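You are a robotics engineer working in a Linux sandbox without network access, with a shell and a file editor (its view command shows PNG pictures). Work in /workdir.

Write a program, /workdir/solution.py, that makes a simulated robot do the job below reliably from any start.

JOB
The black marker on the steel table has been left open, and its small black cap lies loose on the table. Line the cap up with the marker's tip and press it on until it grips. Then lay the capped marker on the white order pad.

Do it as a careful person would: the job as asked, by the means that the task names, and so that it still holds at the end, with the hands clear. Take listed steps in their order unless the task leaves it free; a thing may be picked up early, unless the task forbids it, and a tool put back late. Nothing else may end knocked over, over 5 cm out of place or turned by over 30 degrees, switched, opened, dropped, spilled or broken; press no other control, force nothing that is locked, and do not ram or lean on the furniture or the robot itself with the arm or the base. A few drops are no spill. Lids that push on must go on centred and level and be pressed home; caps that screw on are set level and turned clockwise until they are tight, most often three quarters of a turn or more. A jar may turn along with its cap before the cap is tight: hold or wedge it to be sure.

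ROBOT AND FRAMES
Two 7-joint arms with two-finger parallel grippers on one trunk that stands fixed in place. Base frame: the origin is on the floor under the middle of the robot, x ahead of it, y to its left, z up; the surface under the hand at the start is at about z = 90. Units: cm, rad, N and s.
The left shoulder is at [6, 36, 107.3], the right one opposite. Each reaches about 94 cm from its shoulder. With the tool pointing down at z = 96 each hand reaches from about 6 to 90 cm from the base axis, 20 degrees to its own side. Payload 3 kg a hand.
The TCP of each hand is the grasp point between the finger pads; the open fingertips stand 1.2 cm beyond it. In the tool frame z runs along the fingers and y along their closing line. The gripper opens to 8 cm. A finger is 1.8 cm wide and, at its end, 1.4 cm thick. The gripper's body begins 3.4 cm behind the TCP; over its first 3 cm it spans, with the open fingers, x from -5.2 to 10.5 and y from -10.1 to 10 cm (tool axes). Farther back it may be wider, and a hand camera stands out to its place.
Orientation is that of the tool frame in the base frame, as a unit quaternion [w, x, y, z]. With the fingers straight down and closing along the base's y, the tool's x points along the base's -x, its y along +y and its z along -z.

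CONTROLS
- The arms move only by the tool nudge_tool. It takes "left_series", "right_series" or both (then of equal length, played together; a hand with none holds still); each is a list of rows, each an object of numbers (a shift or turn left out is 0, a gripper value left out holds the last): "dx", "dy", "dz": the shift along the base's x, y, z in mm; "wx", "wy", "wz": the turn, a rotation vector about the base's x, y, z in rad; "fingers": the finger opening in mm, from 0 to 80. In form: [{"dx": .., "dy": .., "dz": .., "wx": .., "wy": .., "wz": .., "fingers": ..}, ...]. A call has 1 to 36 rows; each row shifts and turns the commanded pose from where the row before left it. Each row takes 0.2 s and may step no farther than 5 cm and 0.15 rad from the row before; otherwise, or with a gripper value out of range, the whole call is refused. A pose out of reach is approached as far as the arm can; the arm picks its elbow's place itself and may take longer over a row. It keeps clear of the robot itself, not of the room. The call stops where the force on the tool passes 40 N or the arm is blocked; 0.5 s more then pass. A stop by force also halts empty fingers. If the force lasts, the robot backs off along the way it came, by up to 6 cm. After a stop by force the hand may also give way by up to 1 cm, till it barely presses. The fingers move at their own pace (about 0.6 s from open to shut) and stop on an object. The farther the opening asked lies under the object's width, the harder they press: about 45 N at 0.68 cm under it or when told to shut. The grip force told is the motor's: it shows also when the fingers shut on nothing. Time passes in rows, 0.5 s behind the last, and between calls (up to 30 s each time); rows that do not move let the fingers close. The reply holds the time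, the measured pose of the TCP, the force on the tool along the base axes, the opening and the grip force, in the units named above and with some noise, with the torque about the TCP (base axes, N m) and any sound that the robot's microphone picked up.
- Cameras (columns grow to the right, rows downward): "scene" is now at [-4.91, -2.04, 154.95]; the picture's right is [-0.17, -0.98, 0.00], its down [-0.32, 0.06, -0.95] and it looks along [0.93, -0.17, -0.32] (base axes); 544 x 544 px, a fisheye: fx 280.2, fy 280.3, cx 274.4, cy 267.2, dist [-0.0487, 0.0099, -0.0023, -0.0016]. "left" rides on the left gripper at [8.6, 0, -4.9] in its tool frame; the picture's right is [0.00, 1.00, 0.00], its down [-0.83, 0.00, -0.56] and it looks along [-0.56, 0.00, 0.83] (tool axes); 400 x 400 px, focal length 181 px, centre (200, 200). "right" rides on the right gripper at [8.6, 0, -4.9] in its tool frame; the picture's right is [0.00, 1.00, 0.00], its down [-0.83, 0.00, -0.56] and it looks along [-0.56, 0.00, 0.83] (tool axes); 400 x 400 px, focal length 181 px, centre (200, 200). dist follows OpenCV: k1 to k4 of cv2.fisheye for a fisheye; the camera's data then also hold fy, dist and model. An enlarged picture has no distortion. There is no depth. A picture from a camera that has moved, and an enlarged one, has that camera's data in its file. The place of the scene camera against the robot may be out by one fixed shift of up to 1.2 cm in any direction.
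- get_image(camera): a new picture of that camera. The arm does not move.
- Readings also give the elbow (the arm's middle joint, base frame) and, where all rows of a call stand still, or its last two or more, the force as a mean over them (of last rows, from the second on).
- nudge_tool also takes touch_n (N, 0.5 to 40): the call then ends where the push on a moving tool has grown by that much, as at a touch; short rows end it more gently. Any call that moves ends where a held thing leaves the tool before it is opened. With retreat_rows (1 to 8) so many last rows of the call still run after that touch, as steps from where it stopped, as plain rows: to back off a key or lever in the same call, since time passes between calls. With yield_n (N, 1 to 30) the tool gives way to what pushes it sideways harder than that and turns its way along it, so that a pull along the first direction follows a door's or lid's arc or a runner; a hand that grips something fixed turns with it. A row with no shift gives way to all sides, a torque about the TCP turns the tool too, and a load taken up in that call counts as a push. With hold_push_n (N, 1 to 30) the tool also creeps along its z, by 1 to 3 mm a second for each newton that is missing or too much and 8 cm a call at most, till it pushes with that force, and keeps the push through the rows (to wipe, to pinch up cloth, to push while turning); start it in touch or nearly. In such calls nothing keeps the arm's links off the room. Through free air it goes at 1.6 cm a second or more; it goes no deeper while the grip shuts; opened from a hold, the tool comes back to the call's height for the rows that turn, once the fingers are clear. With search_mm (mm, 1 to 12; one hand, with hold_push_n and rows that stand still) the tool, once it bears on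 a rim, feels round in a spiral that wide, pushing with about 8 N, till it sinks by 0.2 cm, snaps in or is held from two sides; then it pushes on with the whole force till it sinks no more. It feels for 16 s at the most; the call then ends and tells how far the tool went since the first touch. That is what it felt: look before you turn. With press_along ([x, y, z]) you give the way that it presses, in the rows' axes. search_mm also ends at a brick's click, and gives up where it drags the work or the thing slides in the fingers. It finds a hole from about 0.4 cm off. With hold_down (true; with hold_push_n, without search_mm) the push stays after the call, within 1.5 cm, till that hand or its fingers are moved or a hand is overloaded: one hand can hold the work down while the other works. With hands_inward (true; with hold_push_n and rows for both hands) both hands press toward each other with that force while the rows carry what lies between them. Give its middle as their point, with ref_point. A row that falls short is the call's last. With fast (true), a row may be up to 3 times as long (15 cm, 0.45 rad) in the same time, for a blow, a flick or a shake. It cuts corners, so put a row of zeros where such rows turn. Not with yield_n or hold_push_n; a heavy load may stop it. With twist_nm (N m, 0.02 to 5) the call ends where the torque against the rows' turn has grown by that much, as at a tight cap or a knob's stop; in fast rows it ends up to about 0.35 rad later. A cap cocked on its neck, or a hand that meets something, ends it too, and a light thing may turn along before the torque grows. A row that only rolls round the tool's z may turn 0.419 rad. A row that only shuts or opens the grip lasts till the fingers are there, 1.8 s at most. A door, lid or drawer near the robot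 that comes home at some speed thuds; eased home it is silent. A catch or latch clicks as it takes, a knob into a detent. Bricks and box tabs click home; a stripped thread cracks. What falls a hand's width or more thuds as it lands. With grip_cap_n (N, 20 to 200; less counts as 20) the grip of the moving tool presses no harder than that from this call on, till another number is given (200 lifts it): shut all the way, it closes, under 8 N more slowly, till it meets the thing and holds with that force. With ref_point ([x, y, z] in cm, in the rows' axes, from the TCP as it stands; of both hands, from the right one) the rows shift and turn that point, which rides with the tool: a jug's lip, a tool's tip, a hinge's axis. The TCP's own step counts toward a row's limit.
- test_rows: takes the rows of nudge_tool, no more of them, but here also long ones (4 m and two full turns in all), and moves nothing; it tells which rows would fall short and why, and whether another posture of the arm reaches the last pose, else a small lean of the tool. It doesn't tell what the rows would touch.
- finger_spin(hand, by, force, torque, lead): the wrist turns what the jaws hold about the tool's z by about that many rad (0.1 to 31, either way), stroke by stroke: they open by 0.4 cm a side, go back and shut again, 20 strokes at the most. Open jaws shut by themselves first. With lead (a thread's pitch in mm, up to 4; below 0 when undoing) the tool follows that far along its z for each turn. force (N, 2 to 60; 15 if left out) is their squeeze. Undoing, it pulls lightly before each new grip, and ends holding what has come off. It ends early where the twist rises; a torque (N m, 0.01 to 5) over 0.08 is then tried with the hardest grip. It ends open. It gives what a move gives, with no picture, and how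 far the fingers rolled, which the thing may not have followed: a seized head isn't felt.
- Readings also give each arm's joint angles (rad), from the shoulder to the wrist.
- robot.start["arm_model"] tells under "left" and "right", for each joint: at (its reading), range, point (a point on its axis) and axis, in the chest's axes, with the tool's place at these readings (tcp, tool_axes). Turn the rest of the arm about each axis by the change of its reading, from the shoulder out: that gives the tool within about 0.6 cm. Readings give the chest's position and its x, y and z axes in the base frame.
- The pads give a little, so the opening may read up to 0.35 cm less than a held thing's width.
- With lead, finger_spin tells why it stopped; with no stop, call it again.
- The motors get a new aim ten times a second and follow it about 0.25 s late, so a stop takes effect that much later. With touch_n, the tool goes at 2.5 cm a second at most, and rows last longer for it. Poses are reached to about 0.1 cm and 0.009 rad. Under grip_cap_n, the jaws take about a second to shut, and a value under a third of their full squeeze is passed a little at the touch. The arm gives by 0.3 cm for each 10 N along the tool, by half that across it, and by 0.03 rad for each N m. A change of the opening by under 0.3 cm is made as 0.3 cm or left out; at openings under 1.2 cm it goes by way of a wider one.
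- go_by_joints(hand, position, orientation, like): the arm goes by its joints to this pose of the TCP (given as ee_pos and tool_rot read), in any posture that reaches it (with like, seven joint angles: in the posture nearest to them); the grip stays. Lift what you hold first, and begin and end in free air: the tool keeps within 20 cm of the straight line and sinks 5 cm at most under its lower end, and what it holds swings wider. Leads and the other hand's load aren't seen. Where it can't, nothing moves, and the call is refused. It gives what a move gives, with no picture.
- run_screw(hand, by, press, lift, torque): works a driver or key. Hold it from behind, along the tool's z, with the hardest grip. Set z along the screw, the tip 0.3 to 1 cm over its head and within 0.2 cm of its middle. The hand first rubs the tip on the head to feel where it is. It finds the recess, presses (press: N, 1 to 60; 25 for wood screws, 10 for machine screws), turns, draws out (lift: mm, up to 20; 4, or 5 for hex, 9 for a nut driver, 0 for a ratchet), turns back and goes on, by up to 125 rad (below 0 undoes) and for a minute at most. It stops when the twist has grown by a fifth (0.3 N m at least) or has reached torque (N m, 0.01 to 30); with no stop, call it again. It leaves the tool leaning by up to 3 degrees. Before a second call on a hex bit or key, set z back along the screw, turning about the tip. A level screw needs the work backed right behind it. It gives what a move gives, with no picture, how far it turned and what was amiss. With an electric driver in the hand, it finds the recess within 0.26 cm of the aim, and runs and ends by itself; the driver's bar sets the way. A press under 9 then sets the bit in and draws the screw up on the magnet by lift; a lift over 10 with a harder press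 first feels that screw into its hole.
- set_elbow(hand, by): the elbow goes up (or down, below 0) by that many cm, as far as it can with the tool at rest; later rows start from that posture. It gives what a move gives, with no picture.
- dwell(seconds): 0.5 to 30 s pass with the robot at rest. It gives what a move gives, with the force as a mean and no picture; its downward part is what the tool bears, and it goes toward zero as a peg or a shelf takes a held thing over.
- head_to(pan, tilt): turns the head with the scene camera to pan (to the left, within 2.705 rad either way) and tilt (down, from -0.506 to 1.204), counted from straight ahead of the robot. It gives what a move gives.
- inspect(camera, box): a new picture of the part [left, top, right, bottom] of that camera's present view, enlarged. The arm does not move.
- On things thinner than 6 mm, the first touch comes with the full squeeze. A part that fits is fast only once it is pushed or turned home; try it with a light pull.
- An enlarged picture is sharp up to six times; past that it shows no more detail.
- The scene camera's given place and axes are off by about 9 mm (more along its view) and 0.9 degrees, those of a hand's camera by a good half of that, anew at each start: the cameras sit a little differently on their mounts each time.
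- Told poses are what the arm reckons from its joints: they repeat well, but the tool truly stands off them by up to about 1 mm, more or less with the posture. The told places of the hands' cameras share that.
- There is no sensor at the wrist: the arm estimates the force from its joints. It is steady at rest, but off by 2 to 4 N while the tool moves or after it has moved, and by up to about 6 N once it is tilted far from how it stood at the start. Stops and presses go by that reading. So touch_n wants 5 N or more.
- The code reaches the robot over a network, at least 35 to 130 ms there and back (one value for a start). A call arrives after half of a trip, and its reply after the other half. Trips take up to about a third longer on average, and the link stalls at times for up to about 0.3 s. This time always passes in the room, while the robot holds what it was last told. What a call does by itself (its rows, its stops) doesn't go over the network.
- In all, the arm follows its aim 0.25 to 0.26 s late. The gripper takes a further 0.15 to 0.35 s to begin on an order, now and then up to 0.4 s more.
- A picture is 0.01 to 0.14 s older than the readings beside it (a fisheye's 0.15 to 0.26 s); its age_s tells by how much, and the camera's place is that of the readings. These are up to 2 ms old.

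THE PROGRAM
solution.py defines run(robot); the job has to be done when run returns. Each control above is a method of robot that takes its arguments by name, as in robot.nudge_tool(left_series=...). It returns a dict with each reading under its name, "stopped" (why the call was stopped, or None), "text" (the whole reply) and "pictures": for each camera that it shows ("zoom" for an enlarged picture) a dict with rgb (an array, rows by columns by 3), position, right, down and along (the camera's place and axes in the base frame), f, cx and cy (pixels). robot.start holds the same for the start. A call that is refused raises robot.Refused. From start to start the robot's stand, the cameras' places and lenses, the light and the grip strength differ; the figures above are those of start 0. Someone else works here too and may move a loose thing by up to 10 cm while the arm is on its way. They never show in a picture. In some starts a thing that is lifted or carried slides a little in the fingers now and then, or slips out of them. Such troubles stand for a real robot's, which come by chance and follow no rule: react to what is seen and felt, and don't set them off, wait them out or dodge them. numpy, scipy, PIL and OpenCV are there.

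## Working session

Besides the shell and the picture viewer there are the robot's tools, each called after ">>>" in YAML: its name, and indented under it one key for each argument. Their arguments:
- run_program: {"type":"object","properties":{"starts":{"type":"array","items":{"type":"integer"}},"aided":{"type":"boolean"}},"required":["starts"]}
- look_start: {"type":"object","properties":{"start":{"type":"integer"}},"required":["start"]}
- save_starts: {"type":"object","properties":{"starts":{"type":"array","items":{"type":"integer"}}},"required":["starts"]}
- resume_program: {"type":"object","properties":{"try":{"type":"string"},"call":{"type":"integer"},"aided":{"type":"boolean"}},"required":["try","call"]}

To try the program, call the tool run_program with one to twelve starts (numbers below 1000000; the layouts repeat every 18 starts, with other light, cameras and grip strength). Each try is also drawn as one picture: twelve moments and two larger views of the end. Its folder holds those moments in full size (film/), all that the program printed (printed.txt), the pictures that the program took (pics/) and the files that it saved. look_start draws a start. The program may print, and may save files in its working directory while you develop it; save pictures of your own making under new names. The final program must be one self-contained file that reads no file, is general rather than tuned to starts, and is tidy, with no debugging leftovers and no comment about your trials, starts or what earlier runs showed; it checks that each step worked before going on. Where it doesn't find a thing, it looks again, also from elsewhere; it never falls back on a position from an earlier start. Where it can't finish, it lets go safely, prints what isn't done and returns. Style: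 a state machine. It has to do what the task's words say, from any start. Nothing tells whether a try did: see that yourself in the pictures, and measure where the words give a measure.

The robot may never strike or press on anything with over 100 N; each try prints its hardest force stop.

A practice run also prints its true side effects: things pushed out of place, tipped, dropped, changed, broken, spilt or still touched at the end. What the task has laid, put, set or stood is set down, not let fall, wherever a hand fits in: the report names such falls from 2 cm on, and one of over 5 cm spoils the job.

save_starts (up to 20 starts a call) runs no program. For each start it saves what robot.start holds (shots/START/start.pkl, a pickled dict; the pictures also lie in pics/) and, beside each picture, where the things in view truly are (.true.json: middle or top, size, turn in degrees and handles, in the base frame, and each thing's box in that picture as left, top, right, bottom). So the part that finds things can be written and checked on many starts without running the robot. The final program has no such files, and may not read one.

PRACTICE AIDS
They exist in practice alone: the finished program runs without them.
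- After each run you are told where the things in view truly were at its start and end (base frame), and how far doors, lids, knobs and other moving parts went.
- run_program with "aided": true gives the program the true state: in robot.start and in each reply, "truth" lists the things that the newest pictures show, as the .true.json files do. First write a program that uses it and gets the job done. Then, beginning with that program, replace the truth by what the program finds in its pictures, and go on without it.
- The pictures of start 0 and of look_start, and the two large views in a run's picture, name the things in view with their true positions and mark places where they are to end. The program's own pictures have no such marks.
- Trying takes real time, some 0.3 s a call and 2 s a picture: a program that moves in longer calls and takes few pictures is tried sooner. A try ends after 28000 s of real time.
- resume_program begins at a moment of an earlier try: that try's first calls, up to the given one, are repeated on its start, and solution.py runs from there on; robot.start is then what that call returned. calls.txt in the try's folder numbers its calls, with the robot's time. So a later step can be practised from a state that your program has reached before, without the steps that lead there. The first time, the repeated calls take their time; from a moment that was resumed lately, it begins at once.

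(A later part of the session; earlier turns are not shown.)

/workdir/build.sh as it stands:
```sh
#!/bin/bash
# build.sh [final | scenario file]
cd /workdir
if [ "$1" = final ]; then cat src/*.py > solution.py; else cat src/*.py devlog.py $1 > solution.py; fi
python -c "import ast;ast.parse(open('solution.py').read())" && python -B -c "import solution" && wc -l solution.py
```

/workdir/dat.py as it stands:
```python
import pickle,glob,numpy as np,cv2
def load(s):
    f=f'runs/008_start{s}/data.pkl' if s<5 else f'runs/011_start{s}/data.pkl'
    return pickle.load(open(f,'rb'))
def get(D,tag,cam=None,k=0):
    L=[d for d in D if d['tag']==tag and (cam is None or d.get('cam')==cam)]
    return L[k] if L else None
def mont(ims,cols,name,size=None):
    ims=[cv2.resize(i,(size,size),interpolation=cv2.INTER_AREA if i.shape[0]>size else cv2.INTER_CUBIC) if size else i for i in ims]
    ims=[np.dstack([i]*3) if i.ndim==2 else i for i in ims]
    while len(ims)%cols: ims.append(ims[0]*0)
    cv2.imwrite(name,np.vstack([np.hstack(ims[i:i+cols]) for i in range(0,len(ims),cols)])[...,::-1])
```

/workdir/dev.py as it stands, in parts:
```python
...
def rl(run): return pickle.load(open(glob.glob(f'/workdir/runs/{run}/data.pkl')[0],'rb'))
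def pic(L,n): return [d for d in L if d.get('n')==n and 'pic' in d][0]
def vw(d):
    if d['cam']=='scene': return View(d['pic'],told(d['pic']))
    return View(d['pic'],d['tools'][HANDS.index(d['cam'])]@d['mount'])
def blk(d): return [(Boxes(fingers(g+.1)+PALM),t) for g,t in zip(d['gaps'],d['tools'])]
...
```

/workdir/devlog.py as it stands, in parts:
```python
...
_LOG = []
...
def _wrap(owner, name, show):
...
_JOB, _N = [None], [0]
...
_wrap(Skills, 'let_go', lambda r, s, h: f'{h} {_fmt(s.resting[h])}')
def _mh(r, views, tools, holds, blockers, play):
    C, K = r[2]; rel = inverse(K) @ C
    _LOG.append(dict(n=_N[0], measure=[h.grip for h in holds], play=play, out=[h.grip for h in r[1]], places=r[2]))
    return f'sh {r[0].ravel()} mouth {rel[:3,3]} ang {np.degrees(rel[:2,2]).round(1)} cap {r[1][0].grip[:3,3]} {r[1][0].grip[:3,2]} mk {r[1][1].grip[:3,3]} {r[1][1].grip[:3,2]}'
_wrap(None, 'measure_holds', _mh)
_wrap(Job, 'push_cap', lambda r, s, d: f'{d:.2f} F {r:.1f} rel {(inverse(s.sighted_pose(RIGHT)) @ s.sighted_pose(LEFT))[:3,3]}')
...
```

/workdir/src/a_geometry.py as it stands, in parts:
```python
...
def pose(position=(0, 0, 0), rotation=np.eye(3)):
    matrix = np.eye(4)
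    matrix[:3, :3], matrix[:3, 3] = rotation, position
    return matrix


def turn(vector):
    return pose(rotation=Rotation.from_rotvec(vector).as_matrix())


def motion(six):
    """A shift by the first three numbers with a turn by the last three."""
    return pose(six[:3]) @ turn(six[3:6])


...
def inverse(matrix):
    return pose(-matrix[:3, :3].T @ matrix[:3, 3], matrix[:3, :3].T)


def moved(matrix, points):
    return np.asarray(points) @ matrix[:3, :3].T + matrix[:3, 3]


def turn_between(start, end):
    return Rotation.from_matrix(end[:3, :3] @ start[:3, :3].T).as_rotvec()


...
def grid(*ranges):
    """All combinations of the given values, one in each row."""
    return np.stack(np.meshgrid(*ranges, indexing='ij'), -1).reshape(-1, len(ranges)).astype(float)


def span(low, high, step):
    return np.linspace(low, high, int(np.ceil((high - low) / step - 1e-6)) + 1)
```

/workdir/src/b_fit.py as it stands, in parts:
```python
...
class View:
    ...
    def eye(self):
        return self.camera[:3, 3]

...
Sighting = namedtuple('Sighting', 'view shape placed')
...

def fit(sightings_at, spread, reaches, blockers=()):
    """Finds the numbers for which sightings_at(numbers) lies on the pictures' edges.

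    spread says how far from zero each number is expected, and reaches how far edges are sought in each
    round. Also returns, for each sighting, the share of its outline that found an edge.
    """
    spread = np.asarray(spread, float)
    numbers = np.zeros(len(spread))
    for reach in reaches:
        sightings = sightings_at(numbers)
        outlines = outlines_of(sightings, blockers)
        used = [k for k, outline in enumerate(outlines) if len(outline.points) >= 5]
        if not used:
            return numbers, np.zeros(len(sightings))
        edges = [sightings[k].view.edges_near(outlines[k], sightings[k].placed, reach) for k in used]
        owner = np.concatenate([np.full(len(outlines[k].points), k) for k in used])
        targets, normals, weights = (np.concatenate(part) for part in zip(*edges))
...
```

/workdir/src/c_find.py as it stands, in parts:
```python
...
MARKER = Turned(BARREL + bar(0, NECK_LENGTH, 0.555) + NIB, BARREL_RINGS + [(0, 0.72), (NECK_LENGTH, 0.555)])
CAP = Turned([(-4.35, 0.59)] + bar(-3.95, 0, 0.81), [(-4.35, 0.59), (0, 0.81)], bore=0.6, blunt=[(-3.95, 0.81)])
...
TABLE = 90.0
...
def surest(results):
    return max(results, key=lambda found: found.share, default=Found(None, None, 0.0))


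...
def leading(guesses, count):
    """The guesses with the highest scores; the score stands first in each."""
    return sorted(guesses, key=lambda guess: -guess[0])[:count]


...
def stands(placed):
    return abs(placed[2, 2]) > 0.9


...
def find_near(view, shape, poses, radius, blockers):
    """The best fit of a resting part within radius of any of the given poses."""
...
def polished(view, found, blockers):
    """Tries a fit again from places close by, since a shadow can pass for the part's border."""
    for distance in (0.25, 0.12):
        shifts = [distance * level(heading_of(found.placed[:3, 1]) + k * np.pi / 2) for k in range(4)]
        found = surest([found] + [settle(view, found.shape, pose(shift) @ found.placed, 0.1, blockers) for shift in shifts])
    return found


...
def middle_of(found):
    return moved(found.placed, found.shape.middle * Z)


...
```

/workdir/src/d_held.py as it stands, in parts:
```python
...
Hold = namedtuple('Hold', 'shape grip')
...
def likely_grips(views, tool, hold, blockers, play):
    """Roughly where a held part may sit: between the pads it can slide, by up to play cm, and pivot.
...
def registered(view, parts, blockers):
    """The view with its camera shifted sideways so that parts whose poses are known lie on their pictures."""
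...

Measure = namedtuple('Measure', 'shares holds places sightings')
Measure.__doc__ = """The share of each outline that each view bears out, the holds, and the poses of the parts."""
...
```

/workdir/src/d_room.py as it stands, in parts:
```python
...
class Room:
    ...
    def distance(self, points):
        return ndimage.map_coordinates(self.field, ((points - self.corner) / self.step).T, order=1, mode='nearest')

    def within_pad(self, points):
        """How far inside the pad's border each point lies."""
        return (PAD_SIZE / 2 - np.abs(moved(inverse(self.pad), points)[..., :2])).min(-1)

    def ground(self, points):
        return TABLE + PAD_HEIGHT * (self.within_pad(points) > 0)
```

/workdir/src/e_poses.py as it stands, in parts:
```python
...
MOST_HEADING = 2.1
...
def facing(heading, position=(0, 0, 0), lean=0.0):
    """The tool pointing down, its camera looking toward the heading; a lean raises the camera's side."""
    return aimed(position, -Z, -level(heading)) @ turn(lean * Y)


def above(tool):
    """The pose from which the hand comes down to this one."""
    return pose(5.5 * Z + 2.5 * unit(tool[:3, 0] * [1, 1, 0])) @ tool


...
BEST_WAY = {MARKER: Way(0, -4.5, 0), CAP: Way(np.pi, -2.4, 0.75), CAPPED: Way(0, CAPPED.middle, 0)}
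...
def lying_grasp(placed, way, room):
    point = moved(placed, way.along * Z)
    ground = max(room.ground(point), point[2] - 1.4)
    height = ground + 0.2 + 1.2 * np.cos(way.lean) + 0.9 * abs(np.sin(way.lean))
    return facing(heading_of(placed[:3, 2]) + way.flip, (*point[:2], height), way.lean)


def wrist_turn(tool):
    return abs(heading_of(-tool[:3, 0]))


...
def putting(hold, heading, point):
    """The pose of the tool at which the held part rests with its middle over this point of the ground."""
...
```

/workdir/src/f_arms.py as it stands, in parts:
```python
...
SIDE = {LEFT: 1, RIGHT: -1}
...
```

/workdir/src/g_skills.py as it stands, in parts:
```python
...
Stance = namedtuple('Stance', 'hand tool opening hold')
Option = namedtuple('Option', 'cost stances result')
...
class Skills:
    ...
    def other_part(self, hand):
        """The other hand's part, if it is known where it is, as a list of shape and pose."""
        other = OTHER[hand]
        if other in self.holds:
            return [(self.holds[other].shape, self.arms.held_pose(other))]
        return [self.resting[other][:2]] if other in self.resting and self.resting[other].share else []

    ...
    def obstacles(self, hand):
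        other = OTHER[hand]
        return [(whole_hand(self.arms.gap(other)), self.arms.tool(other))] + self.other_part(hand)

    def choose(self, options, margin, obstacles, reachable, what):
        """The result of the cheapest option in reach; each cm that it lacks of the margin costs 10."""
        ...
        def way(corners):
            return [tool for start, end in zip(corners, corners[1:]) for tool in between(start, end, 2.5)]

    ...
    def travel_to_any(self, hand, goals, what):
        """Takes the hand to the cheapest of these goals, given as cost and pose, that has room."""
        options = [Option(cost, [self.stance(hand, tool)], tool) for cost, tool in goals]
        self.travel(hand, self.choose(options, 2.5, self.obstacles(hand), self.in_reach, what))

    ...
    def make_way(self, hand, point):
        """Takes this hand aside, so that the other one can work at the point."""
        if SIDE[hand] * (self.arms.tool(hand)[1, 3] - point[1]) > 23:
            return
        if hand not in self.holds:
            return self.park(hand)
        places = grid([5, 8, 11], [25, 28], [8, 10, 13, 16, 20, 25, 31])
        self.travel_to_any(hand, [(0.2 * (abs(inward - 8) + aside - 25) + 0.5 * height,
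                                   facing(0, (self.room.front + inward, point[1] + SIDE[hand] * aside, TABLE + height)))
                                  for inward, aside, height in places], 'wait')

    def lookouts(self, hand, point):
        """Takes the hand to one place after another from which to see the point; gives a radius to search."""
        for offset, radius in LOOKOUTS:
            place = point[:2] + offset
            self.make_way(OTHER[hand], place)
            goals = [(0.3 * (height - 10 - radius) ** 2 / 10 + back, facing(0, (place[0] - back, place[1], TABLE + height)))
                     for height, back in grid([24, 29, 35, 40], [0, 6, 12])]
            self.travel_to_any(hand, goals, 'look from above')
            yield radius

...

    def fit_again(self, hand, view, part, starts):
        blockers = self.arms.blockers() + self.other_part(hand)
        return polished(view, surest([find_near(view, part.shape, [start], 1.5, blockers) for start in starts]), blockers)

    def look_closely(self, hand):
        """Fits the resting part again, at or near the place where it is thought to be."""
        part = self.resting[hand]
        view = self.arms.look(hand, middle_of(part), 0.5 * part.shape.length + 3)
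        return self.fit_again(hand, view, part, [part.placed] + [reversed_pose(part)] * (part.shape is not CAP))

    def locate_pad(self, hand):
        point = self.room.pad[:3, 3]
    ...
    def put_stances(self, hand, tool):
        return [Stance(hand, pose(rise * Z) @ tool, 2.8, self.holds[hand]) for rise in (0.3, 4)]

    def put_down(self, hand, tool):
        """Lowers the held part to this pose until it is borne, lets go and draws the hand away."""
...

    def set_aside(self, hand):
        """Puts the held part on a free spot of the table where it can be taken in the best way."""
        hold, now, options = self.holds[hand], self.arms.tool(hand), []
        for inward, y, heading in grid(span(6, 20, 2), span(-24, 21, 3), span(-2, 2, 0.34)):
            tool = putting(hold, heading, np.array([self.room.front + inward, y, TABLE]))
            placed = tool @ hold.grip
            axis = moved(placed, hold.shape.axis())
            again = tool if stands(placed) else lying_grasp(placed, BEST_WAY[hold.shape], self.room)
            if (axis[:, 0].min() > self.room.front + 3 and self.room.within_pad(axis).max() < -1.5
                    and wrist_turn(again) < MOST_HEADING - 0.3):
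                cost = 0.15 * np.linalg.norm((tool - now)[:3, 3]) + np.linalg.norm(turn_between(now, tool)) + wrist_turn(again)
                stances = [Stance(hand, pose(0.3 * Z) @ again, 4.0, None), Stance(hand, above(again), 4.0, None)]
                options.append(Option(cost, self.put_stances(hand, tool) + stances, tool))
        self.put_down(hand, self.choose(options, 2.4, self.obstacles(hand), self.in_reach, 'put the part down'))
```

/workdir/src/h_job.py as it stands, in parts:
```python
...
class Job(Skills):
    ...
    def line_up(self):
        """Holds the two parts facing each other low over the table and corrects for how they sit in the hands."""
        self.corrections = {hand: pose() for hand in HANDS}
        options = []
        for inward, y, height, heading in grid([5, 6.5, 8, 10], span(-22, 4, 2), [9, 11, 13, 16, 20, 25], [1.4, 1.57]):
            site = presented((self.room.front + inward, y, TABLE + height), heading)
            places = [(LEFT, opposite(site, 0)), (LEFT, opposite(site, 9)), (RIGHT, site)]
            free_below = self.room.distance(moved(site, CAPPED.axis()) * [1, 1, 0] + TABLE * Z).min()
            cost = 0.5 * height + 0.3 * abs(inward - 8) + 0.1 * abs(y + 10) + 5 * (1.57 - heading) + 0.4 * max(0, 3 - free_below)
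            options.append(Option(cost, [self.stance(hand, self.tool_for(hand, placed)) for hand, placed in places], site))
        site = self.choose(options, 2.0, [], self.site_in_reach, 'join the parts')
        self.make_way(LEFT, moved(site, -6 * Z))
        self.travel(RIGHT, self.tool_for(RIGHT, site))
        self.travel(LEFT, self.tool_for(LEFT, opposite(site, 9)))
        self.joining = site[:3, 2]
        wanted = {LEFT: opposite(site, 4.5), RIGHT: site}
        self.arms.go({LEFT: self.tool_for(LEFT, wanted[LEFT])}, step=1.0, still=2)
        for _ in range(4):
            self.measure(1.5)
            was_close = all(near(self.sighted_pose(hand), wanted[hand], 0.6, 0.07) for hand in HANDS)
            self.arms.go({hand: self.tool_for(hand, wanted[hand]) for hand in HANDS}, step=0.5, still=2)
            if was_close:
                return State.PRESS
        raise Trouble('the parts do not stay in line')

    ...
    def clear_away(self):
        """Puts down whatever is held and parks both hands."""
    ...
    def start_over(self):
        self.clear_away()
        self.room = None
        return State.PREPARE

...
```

View /tmp/a.png

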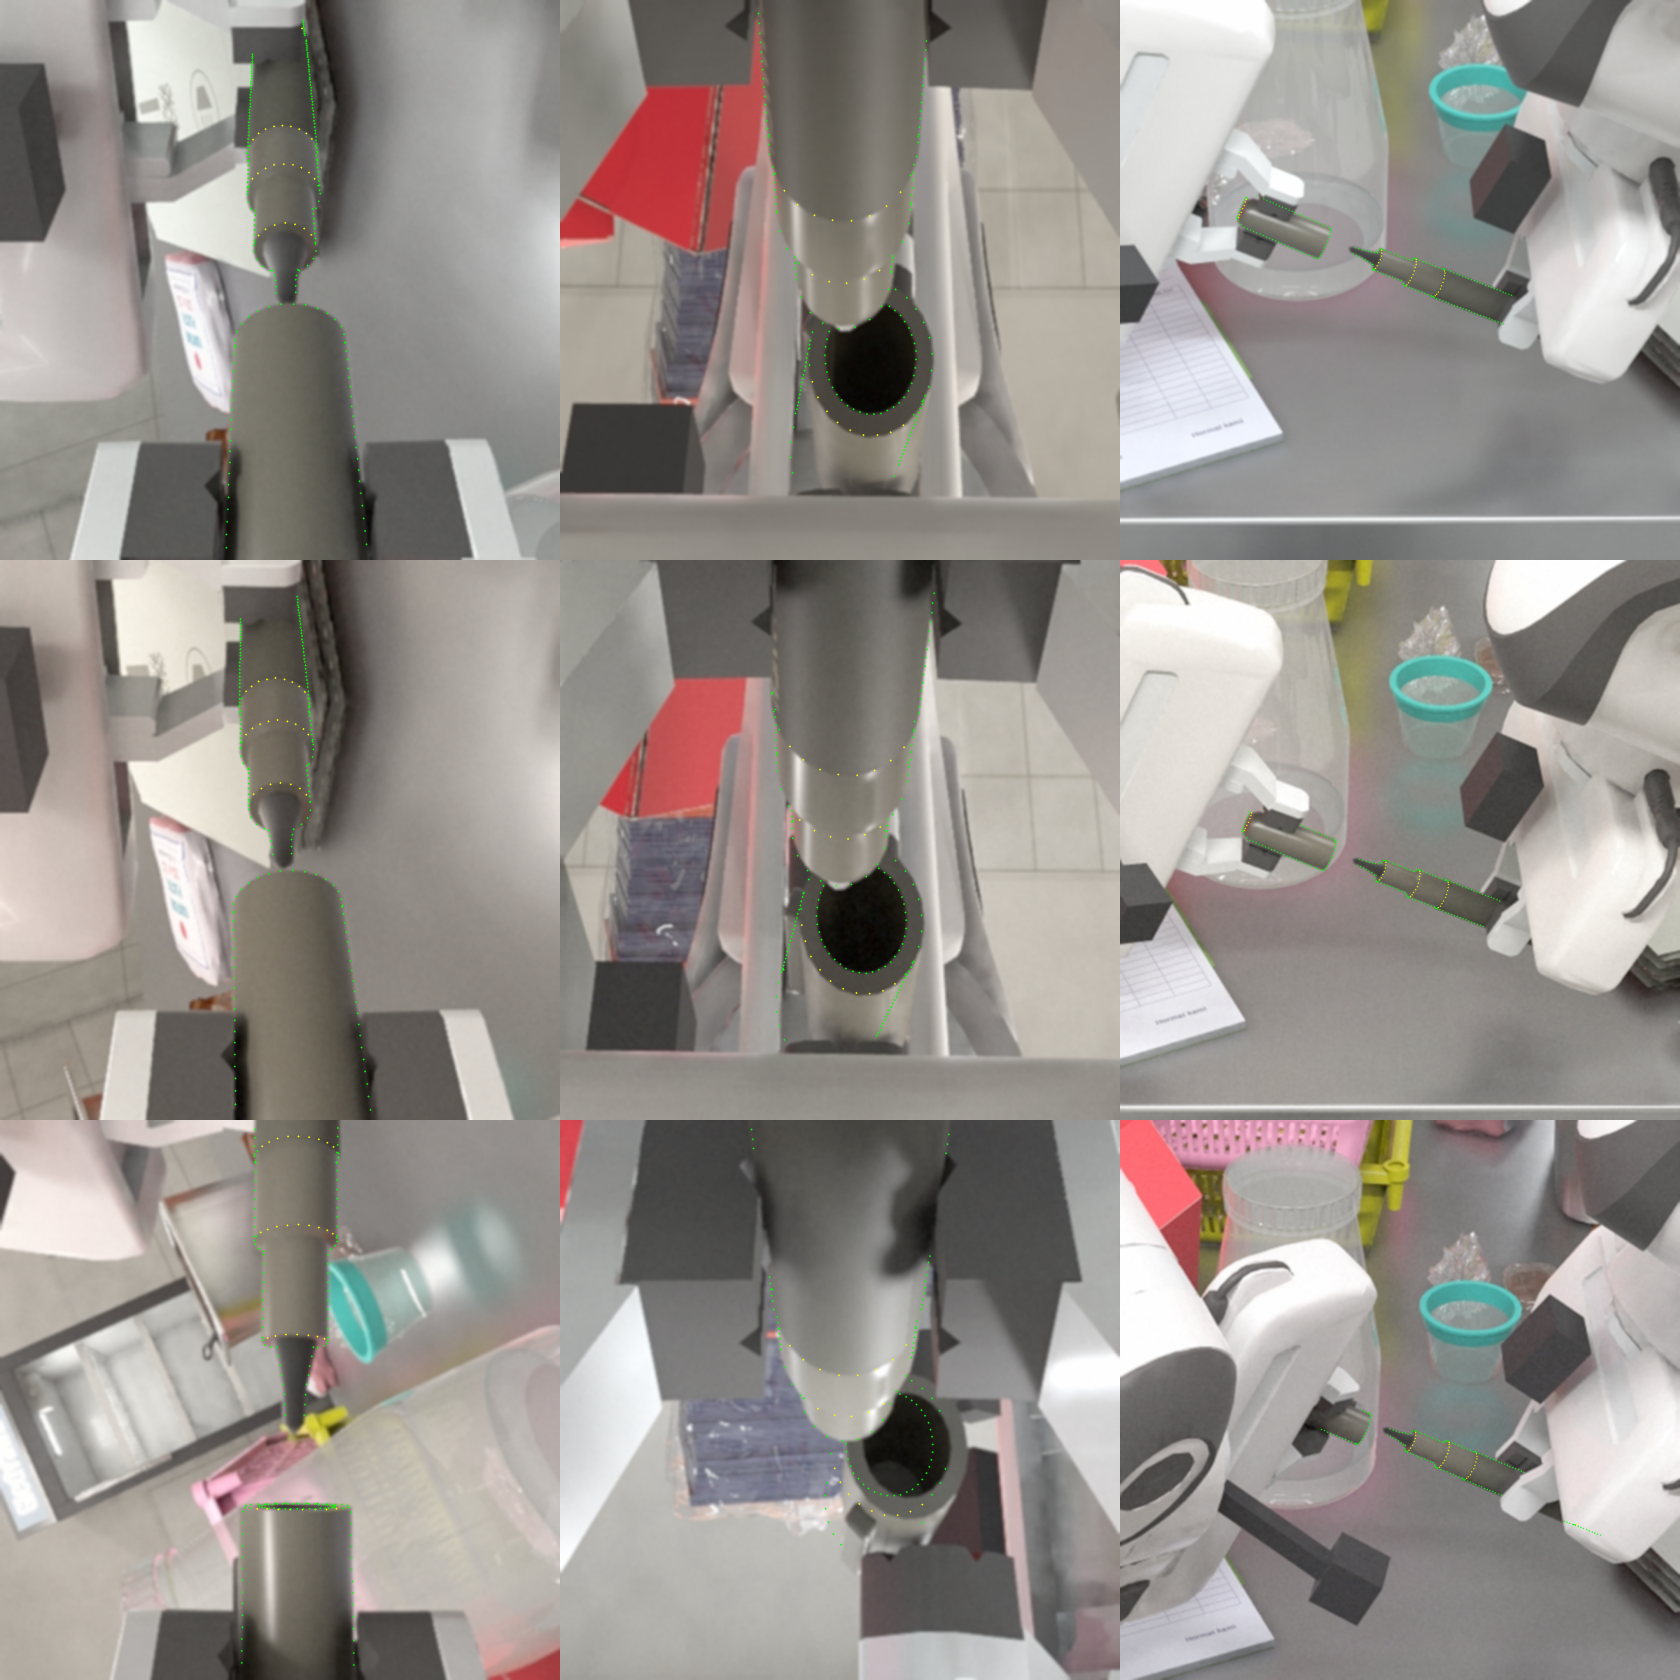

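```bash
cd /workdir && python - <<'EOF'
s=open('src/b_fit.py').read()
s=s.replace("def fit(sightings_at, spread, reaches, blockers=()):","def fit(sightings_at, spread, reaches, blockers=(), start=0.0):")
s=s.replace("    numbers = np.zeros(len(spread))\n","    numbers = np.zeros(len(spread)) + start\n")
open('src/b_fit.py','w').write(s)
s=open('src/d_held.py').read()
a=s.index("Measure = namedtuple")
s=s[:a]+'''Measure = namedtuple('Measure', 'score shares holds places errors views')
Measure.__doc__ = """A fit of both held parts: the share of each outline that each view bears out, the holds, the
poses of the parts, and how far the two hands and the scene camera stand off their told poses."""


def fit_holds(views, tools, holds, blockers, errors=np.zeros(18)):
    """Fits both held parts to the pictures of the two hands' cameras and, last, the scene camera."""
    frame = pose((tools[0] + tools[1])[:3, 3] / 2, views[2].camera[:3, :3])

    def state(numbers):
        motions = [motion(six) for six in numbers.reshape(-1, 6)]
        offsets = [frame @ error @ inverse(frame) for error in motions[2:]]
        now = [hold._replace(grip=slide @ hold.grip) for hold, slide in zip(holds, motions)]
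        return now, [offset @ tool @ hold.grip for offset, tool, hold in zip(offsets, tools, now)], offsets

    def sightings_at(numbers):
        _, places, offsets = state(numbers)
        return [Sighting(view, hold.shape, inverse(offset) @ placed)
                for view, offset in zip(views, offsets) for hold, placed in zip(holds, places)]

    slide, hand, head = [0.3, 0.05, 0.3, 0.008, 0.04, 0.008], [0.1] * 3 + [0.004] * 3, [0.2, 0.2, 1.0] + [0.014] * 3
    numbers, shares = fit(sightings_at, 2 * slide + 2 * hand + head, (0.2, 0.14, 0.1, 0.07, 0.05, 0.04, 0.03),
                          blockers, np.append(np.zeros(12), errors))
    return Measure(np.sqrt(shares).sum(), shares.reshape(3, 2), *state(numbers)[:2], numbers[12:], views)


def measure_holds(views, tools, holds, blockers, play):
    """Where the cap and the marker sit in the hands: the best fit from many starts."""
    def with_marker(grip):
        scene = registered(views[2], [(CAP, tools[0] @ cap.grip), (MARKER, tools[1] @ grip)], blockers)
        return fit_holds([*views[:2], scene], tools, [cap, Hold(MARKER, grip)], blockers)

    def with_cap(grip, errors):
        return fit_holds(best.views, tools, [Hold(CAP, grip), best.holds[1]], blockers, errors)

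    cap, marker = holds
    grips = likely_grips(views[:2], tools[1], marker, blockers + [(CAP, tools[0] @ cap.grip)], play)
    best, = leading(map(with_marker, grips + [marker.grip]), 1)
    grips = likely_grips(best.views, tools[0], cap, blockers + [(MARKER, tools[1] @ best.holds[1].grip)], play / 2)
    best, = leading([best] + [with_cap(grip, np.zeros(18)) for grip in grips], 1)
    for _ in range(3):
        score, grip = best.score, best.holds[0].grip
        pivoted = [with_cap(grip @ turn(pivot * X), best.errors) for pivot in (-0.1, -0.05, 0.05, 0.1)]
        shifted = [with_cap(grip, best.errors + side * shift) for shift in 0.25 * np.eye(3, 18) for side in (1, -1)]
        best, = leading([best] + pivoted + shifted, 1)
        if best.score < score + 0.04:
            break
    return best
'''
open('src/d_held.py','w').write(s)
s=open('devlog.py').read()
a=s.index('def _mh'); b=s.index("_wrap(None, 'measure_holds'")
s=s[:a]+'''def _mh(r, views, tools, holds, blockers, play):
    C, K = r.places; rel = inverse(K) @ C
    _LOG.append(dict(n=_N[0], measure=[h.grip for h in holds], play=play, out=[h.grip for h in r.holds], places=r.places, tools=tools))
    return f'sh {r.shares.ravel()} mouth {rel[:3,3]} ang {np.degrees(rel[:2,2]).round(1)} cap {r.holds[0].grip[:3,3]} {r.holds[0].grip[:3,2]} mk {r.holds[1].grip[:3,3]} {r.holds[1].grip[:3,2]}'
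'''+s[b:]
open('devlog.py','w').write(s)
EOF
cat > t_meas.py <<'EOF'
import sys,time
from dev import *
for run in sys.argv[1:]:
  L=rl(run)
  for m in [d for d in L if 'measure' in d][:2]:
    n=m['n']; ds=[pic(L,k) for k in (n-2,n-1,n)]
    views=[vw(d) for d in ds]; t0=time.time()
    r=measure_holds(views,ds[0]['tools'],[Hold(CAP,m['measure'][0]),Hold(MARKER,m['measure'][1])],blk(ds[0]),m['play'])
    C,K=r.places; rel=inverse(K)@C
    print(run[4:],n,f'sh {r.shares.ravel()} mouth {rel[:3,3]} ang {np.degrees(rel[:2,2]).round(1)} cap {r.holds[0].grip[:3,3]} {r.holds[0].grip[:3,2]} mk {r.holds[1].grip[2,2]:.2f} e {r.errors[:3]-r.errors[6:9]} {time.time()-t0:.0f}s')
EOF
(python t_meas.py 019_start8 019_start16 019_start15 017_start3 > /tmp/m1.txt &  python t_meas.py 019_start9 019_start10 019_start13 017_start14 > /tmp/m2.txt; wait); cat /tmp/m1.txt /tmp/m2.txt | sed 's/  */ /g'
```

```text
start8 79 sh [0.87 0.82 0.86 0.85 0.86 0.93] mouth [ 0.34 -0.03 4.71] ang [-0.3 -0.1] cap [-0.05 -0.01 3.38] [-0.01 -0. 1. ] mk 0.01 e [ 0.3 0.02 -0.22] 9s
start8 83 sh [0.87 0.79 0.89 0.7 0.97 0.92] mouth [-0.02 -0.02 4.53] ang [-4.9 0. ] cap [-0.02 -0.01 3.34] [ 0.01 -0.01 1. ] mk 0.01 e [ 0.31 0.01 -0.19] 7s
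start16 79 sh [0.92 0.76 0.86 0.71 0.88 0.83] mouth [ 0.33 -0.02 4.7 ] ang [-0.5 0.8] cap [0.07 0. 3.29] [ 0.01 -0.01 1. ] mk 0.01 e [ 0.19 0.05 -0.18] 9s
start16 83 sh [0.83 0.8 0.79 0.67 0.98 0.82] mouth [-0.1 0.01 4.57] ang [-3.2 -0.3] cap [ 0.18 -0.01 3.19] [ 0.04 -0.01 1. ] mk 0.01 e [ 0.26 -0. -0.04] 7s
start15 377 sh [0.91 0.65 0.88 0.64 0.98 0.73] mouth [0.8 0.04 4.51] ang [1.3 1.1] cap [1.25 0.02 2.31] [ 0.72 -0.01 0.69] mk 0.17 e [ 0.29 -0.04 -0.13] 8s
start15 382 sh [0.76 0.67 0.87 0.71 0.94 0.68] mouth [ 0.21 -0.02 2.14] ang [0. 0.2] cap [1.19 0.04 2.36] [0.73 0. 0.69] mk 0.16 e [ 0.3 0.01 -0.21] 6s
start3 76 sh [0.84 0.76 0.87 0.72 0.94 0.75] mouth [ 0.24 -0. 4.55] ang [-1. -1.5] cap [0.22 0.09 3.43] [0. 0.02 1. ] mk 0.01 e [ 0.21 -0.03 -0.16] 7s
start3 88 sh [0.82 0.8 0.75 0.75 0.85 0.7 ] mouth [ 0.08 -0.06 2.1 ] ang [-0.3 0.3] cap [0.2 0.09 3.46] [0. 0.02 1. ] mk 0.01 e [ 0.17 -0.04 -0.2 ] 6s
start9 96 sh [0.91 0.79 0.94 0.86 0.97 0.9 ] mouth [0.16 0.23 4.71] ang [-0.7 0.5] cap [0.01 0.04 3.4 ] [-0.01 -0. 1. ] mk 0.02 e [ 0.27 0.02 -0.12] 7s
start9 103 sh [0.88 0.85 0.86 0.85 0.94 0.9 ] mouth [-0.02 0.07 2.16] ang [0.3 0.6] cap [0.04 0.04 3.4 ] [-0. -0. 1.] mk 0.02 e [ 0.28 -0.02 -0.1 ] 4s
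start10 82 sh [0.85 0.77 0.91 0.86 0.91 0.89] mouth [0.11 0.27 5.01] ang [-1.2 0.9] cap [ 0.02 -0.01 3.21] [-0.01 0. 1. ] mk 0.01 e [ 0.15 0.03 -0.2 ] 7s
start10 87 sh [0.86 0.84 0.8 0.83 0.89 0.75] mouth [-0.02 -0.01 2.15] ang [1.2 0.1] cap [ 0.02 -0.01 3.22] [ 0.01 -0. 1. ] mk 0.01 e [ 0.12 0.04 -0.24] 6s
start13 73 sh [0.88 0.78 0.78 0.76 0.93 0.89] mouth [ 0.1 -0.05 4.88] ang [-0.3 0. ] cap [0.09 0.03 3.29] [0.01 0.01 1. ] mk 0.00 e [ 0.15 -0.09 -0.16] 7s
start13 78 sh [0.86 0.78 0.72 0.66 0.87 0.9 ] mouth [-0.02 -0.05 2.18] ang [0.5 0.2] cap [0.06 0.03 3.35] [0.02 0.01 1. ] mk -0.00 e [ 0.21 -0.06 -0.19] 4s
start14 93 sh [0.88 0.79 0.71 0.87 0.79 0.92] mouth [ 0.26 -0.03 4.93] ang [ 0.1 -1. ] cap [0.12 0.04 3.28] [0. 0. 1.] mk 0.01 e [ 0.17 -0.01 -0.16] 9s
start14 105 sh [0.78 0.76 0.72 0.8 0.79 0.9 ] mouth [ 0.02 -0.01 2.12] ang [0.2 0.1] cap [0.1 0.03 3.33] [0.01 0. 1. ] mk 0.01 e [ 0.19 -0. -0.17] 6s
```

```bash
cd /workdir && python - <<'EOF'
s=open('src/g_skills.py').read()
old=s[s.index("        places = grid([5, 8, 11], [25, 28]"):s.index("    def lookouts")]
s=s.replace(old,'''        goals = []
        for inward, aside, height, heading in grid([5, 8, 11], [25, 28], [8, 10, 13, 16, 20, 25, 31], [-0.4, 0, 0.4]):
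            place = self.room.front + inward, point[1] + SIDE[hand] * aside, TABLE + height
            goals.append((0.4 * (11 - inward) + 0.2 * (aside - 25) + 0.5 * height + abs(heading), facing(heading, place)))
        self.travel_to_any(hand, goals, 'wait')

''')
old=s[s.index("    def fit_again"):s.index("    def look_closely")]
s=s.replace(old,'''    def fit_again(self, hand, view, part, starts):
        blockers = self.arms.blockers() + self.other_part(hand)
        found = polished(view, surest([find_near(view, part.shape, [start], 1.5, blockers) for start in starts]), blockers)
        if found.shape is not CAP or stands(found.placed):
            return found
        # One view tells the distance of so short a thing badly, but the ground that it lies on is known.
        sight = middle_of(found) - view.eye
        rise = self.room.ground(middle_of(found)) + CAP.radius.max() - middle_of(found)[2]
        return found._replace(placed=pose(sight * rise / sight[2]) @ found.placed)

''')
old=s[s.index("    def set_aside"):]
s=s.replace(old,'''    def set_aside(self, hand):
        """Puts the held part on a free, flat spot, away from the other one, where it can be taken in the best way."""
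        hold, now, options = self.holds[hand], self.arms.tool(hand), []
        for inward, y, heading in grid(span(6, 20, 2), span(-24, 21, 3), span(-2, 2, 0.34)):
            point = np.array([self.room.front + inward, y, 0])
            tool = putting(hold, heading, point + self.room.ground(point) * Z)
            placed = tool @ hold.grip
            axis = moved(placed, hold.shape.axis())
            again = tool if stands(placed) else lying_grasp(placed, BEST_WAY[hold.shape], self.room)
            on_pad, from_edge = self.room.within_pad(axis), axis[:, 0].min() - self.room.front
            flat = on_pad.max() < -1.5 or on_pad.min() > 4
            if flat and from_edge > 3 and wrist_turn(again) < MOST_HEADING - 0.3:
                apart = min([14] + [shape.distance(moved(inverse(at), axis)).min() for shape, at in self.other_part(hand)])
                cost = (0.15 * np.linalg.norm((tool - now)[:3, 3]) + np.linalg.norm(turn_between(now, tool))
                        + 1.5 * wrist_turn(again) + 14 - apart + 0.3 * max(0, 8 - from_edge))
                stances = [Stance(hand, pose(0.3 * Z) @ again, 4.0, None), Stance(hand, above(again), 4.0, None)]
                options.append(Option(cost, self.put_stances(hand, tool) + stances, tool))
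        self.put_down(hand, self.choose(options, 2.4, self.obstacles(hand), self.in_reach, 'put the part down'))


''')
open('src/g_skills.py','w').write(s)
s=open('src/h_job.py').read()
s=s.replace("        self.clear_away()\n        self.room = None\n","        self.clear_away()\n")
s=s.replace("0.3 * abs(inward - 8) + 0.1","0.3 * (10 - inward) + 0.1")
open('src/h_job.py','w').write(s)
EOF
./build.sh
```

```text
1643 solution.py
```

>>> run_program:
  starts: [100,101,102,103,104,105,106,107,108,109,110,111]
  aided: true

```text
start 100: the program ran to its end; ended at 176 s after 146 calls; force stops 0; side effects: water bottle was pushed out of place; picture: runs/020_start100/film.png
truly, at the start (base frame, cm): marker middle [74.3, -9.5, 90.7], turned -78.0 degrees; order pad middle [70.8, 11.8, 90.7], turned -66.0 degrees; corner tab middle [64.8, -23.5, 92.5], turned to 0.0 degrees (shut 89.0, open 0.0); corner tab middle [65.0, -23.5, 92.5], turned to -0.0 degrees (shut 89.0, open 0.0); corner tab middle [65.3, -23.8, 92.4], turned to -0.0 degrees (shut 89.0, open 0.0); corner tab middle [64.9, -24.0, 92.3], turned to -0.0 degrees (shut 89.0, open 0.0); corner tab middle [64.6, -23.9, 92.3], turned to 0.0 degrees (shut 89.0, open 0.0); lid side flap middle [72.7, -19.8, 92.5], turned to -0.0 degrees (shut 101.0, open 0.0); lid side flap middle [72.6, -20.1, 92.3], turned to 0.0 degrees (shut 101.0, open 0.0); lid side flap middle [73.0, -20.4, 92.3], turned to -0.0 degrees (shut 101.0, open 0.0); side wall panel middle [56.8, -27.8, 92.5], turned to -0.0 degrees (shut 80.0, open 0.0); side wall panel middle [57.1, -28.1, 92.4], turned to -0.0 degrees (shut 80.0, open 0.0); side wall panel middle [56.6, -27.9, 92.5], turned to -0.0 degrees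 (shut 80.0, open 0.0); back wall panel middle [70.4, -34.8, 92.5], turned to -0.1 degrees (shut 83.0, open 0.0); stiff spare blank middle [68.6, -35.8, 92.0], turned -61.0 degrees; stiff spare blank middle [68.6, -36.1, 92.2], turned -62.0 degrees
truly, at the end (base frame, cm): marker middle [68.8, 11.2, 91.5], turned -101.0 degrees; order pad middle [70.8, 12.1, 90.7], turned -65.0 degrees; corner tab middle [48.3, -32.0, 92.5], turned to 0.0 degrees (shut 89.0, open 0.0); corner tab middle [48.5, -31.7, 92.5], turned to 0.0 degrees (shut 89.0, open 0.0); corner tab middle [48.2, -32.5, 92.3], turned to 0.0 degrees (shut 89.0, open 0.0); side wall panel middle [56.6, -27.9, 92.5], turned to -0.0 degrees (shut 80.0, open 0.0); front wall panel middle [54.1, -43.1, 92.5], turned to 0.0 degrees (shut 83.0, open 0.0); front wall panel middle [54.0, -43.5, 92.3], turned to 0.0 degrees (shut 83.0, open 0.0); blue-backed box blank middle [62.3, -39.0, 92.5], turned -63.0 degrees; box lid middle [67.9, 33.2, 96.1], turned to 98.4 degrees (shut 98.0, open 0.0); corner tab middle [64.8, -23.5, 92.5], turned to 0.0 degrees (shut 89.0, open 0.0); fried-chicken box middle [70.8, 34.4, 95.9], turned -67.0 degrees; stiff spare blank middle [68.6, -36.1, 92.2], turned -62.0 degrees; stiff spare blank middle [68.4, -35.9, 91.9], turned -62.0 degrees; stiff spare blank middle [68.6, -35.8, 92.0], turned -61.0 degrees; stiff spare blank middle [68.5, -36.3, 91.6], turned -64.0 degrees
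truly, parts that move: corner tab turns from 89 (shut) to 0 (open) degrees: 0 at the start, 0 to 0 on the way, 0 at the end; corner tab turns from 89 (shut) to 0 (open) degrees: -0 at the start, -0 to -0 on the way, -0 at the end; corner tab turns from 89 (shut) to 0 (open) degrees: -0 at the start, -0 to -0 on the way, -0 at the end; corner tab turns from 89 (shut) to 0 (open) degrees: -0 at the start, -0 to -0 on the way, -0 at the end; corner tab turns from 89 (shut) to 0 (open) degrees: 0 at the start, 0 to 0 on the way, 0 at the end; lid side flap turns from 101 (shut) to 0 (open) degrees: -0 at the start, -0 to -0 on the way, -0 at the end; lid side flap turns from 101 (shut) to 0 (open) degrees: 0 at the start, 0 to 0 on the way, 0 at the end; lid side flap turns from 101 (shut) to 0 (open) degrees: -0 at the start, -0 to -0 on the way, -0 at the end

start 101: the program ran to its end; ended at 325 s after 297 calls; force stops 0; side effects: none; picture: runs/020_start101/film.png
truly, at the start (base frame, cm): marker middle [69.3, -9.5, 90.7], turned -78.0 degrees; order pad middle [65.8, 11.8, 90.7], turned -66.0 degrees; back wall panel middle [65.4, -34.8, 92.5], turned to -0.1 degrees (shut 83.0, open 0.0); stiff spare blank middle [63.6, -36.1, 92.2], turned -62.0 degrees; stiff spare blank middle [63.6, -35.8, 92.0], turned -61.0 degrees; stiff spare blank middle [63.4, -35.9, 91.9], turned -62.0 degrees; corner tab middle [59.9, -24.0, 92.3], turned to -0.0 degrees (shut 89.0, open 0.0); corner tab middle [59.8, -23.5, 92.5], turned to 0.0 degrees (shut 89.0, open 0.0); corner tab middle [60.0, -23.5, 92.5], turned to -0.0 degrees (shut 89.0, open 0.0); corner tab middle [59.6, -23.9, 92.3], turned to 0.0 degrees (shut 89.0, open 0.0); stiff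 spare blank middle [63.5, -36.3, 91.6], turned -64.0 degrees; stiff spare blank middle [63.7, -36.0, 91.4], turned -63.0 degrees; stiff spare blank middle [63.5, -35.7, 91.2], turned -62.0 degrees; stiff spare blank middle [63.3, -35.8, 91.1], turned -62.0 degrees; stiff spare blank middle [63.3, -35.9, 91.1], turned -62.0 degrees; blue-backed box blank middle [57.3, -39.0, 92.5], turned -63.0 degrees
truly, at the end (base frame, cm): marker middle [64.0, 11.6, 91.5], turned 76.0 degrees; order pad middle [65.9, 11.8, 90.7], turned -66.0 degrees; corner tab middle [43.3, -32.0, 92.5], turned to 0.0 degrees (shut 89.0, open 0.0); corner tab middle [43.5, -31.7, 92.5], turned to 0.0 degrees (shut 89.0, open 0.0); corner tab middle [43.2, -32.5, 92.3], turned to 0.0 degrees (shut 89.0, open 0.0); side wall panel middle [51.6, -27.9, 92.5], turned to -0.0 degrees (shut 80.0, open 0.0); side wall panel middle [51.8, -27.8, 92.5], turned to -0.0 degrees (shut 80.0, open 0.0); box lid middle [62.9, 33.2, 96.1], turned to 98.4 degrees (shut 98.0, open 0.0); front wall panel middle [49.1, -43.1, 92.5], turned to 0.0 degrees (shut 83.0, open 0.0); front wall panel middle [49.0, -43.5, 92.3], turned to 0.0 degrees (shut 83.0, open 0.0); blue-backed box blank middle [57.3, -39.0, 92.5], turned -63.0 degrees; fried-chicken box middle [65.8, 34.4, 95.9], turned -67.0 degrees; corner tab middle [59.8, -23.5, 92.5], turned to 0.0 degrees (shut 89.0, open 0.0); stiff spare blank middle [63.6, -36.1, 92.2], turned -62.0 degrees; stiff spare blank middle [63.4, -35.9, 91.9], turned -62.0 degrees; stiff spare blank middle [63.6, -35.8, 92.0], turned -61.0 degrees
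truly, parts that move: back wall panel turns from 83 (shut) to 0 (open) degrees: -0.1 at the start, -0.1 to -0.1 on the way, -0.1 at the end; corner tab turns from 89 (shut) to 0 (open) degrees: -0 at the start, -0 to -0 on the way, -0 at the end; corner tab turns from 89 (shut) to 0 (open) degrees: 0 at the start, 0 to 0 on the way, 0 at the end; corner tab turns from 89 (shut) to 0 (open) degrees: -0 at the start, -0 to -0 on the way, -0 at the end; corner tab turns from 89 (shut) to 0 (open) degrees: 0 at the start, 0 to 0 on the way, 0 at the end; box lid turns from 98 (shut) to 0 (open) degrees: 98.4 at the start, 98.4 to 98.4 on the way, 98.4 at the end; lid side flap turns from 101 (shut) to 0 (open) degrees: -0 at the start, -0 to -0 on the way, 0 at the end; lid side flap turns from 101 (shut) to 0 (open) degrees: 0 at the start, 0 to 0 on the way, 0 at the end

start 102: the program ran to its end; ended at 166 s after 143 calls; force stops 0; side effects: none; picture: runs/020_start102/film.png
truly, at the start (base frame, cm): marker middle [74.3, -9.5, 90.7], turned -78.0 degrees; order pad middle [70.8, 11.8, 90.7], turned -66.0 degrees; box lid middle [67.9, 33.2, 96.1], turned to 98.4 degrees (shut 98.0, open 0.0); fried-chicken box middle [70.8, 34.4, 95.9], turned -67.0 degrees; corner tab middle [64.8, -23.5, 92.5], turned to 0.0 degrees (shut 89.0, open 0.0); corner tab middle [65.0, -23.5, 92.5], turned to -0.0 degrees (shut 89.0, open 0.0); side wall panel middle [56.8, -27.8, 92.5], turned to -0.0 degrees (shut 80.0, open 0.0); side wall panel middle [56.6, -27.9, 92.5], turned to -0.0 degrees (shut 80.0, open 0.0); side wall panel middle [56.5, -28.4, 92.3], turned to 0.0 degrees (shut 80.0, open 0.0); lid side flap middle [72.7, -19.8,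 92.5], turned to -0.0 degrees (shut 101.0, open 0.0); marker cap middle [67.1, -6.0, 92.1], turned -90.0 degrees; corner tab middle [48.5, -31.7, 92.5], turned to 0.0 degrees (shut 89.0, open 0.0); corner tab middle [48.7, -32.1, 92.4], turned to 0.0 degrees (shut 89.0, open 0.0); corner tab middle [48.3, -32.0, 92.5], turned to 0.0 degrees (shut 89.0, open 0.0); corner tab middle [48.2, -32.5, 92.3], turned to 0.0 degrees (shut 89.0, open 0.0); back wall panel middle [70.4, -34.8, 92.5], turned to -0.1 degrees (shut 83.0, open 0.0)
truly, at the end (base frame, cm): marker middle [68.8, 11.1, 91.5], turned -100.0 degrees; order pad middle [70.8, 11.9, 90.7], turned -65.0 degrees; corner tab middle [48.3, -32.0, 92.5], turned to 0.0 degrees (shut 89.0, open 0.0); corner tab middle [48.5, -31.7, 92.5], turned to 0.0 degrees (shut 89.0, open 0.0); corner tab middle [48.2, -32.5, 92.3], turned to 0.0 degrees (shut 89.0, open 0.0); side wall panel middle [56.6, -27.9, 92.5], turned to -0.0 degrees (shut 80.0, open 0.0); front wall panel middle [54.1, -43.1, 92.5], turned to 0.0 degrees (shut 83.0, open 0.0); front wall panel middle [54.0, -43.5, 92.3], turned to 0.0 degrees (shut 83.0, open 0.0); box lid middle [67.9, 33.2, 96.1], turned to 98.4 degrees (shut 98.0, open 0.0); blue-backed box blank middle [62.3, -39.0, 92.5], turned -63.0 degrees; corner tab middle [64.8, -23.5, 92.5], turned to 0.0 degrees (shut 89.0, open 0.0); fried-chicken box middle [70.8, 34.4, 95.9], turned -67.0 degrees; stiff spare blank middle [68.4, -35.9, 91.9], turned -62.0 degrees; stiff spare blank middle [68.6, -35.8, 92.0], turned -61.0 degrees; stiff spare blank middle [68.5, -36.3, 91.6], turned -64.0 degrees; stiff spare blank middle [68.3, -35.8, 91.1], turned -62.0 degrees
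truly, parts that move: box lid turns from 98 (shut) to 0 (open) degrees: 98.4 at the start, 98.4 to 98.4 on the way, 98.4 at the end; corner tab turns from 89 (shut) to 0 (open) degrees: 0 at the start, 0 to 0 on the way, 0 at the end; corner tab turns from 89 (shut) to 0 (open) degrees: -0 at the start, -0 to -0 on the way, -0 at the end; side wall panel turns from 80 (shut) to 0 (open) degrees: -0 at the start, -0 to -0 on the way, -0 at the end; side wall panel turns from 80 (shut) to 0 (open) degrees: -0 at the start, -0 to -0 on the way, -0 at the end; side wall panel turns from 80 (shut) to 0 (open) degrees: 0 at the start, 0 to 0 on the way, 0 at the end; lid side flap turns from 101 (shut) to 0 (open) degrees: -0 at the start, -0 to -0 on the way, -0 at the end; corner tab turns from 89 (shut) to 0 (open) degrees: 0 at the start, 0 to 0 on the way, 0 at the end

start 103: the program ran to its end; ended at 158 s after 133 calls; force stops 0; side effects: none; picture: runs/020_start103/film.png
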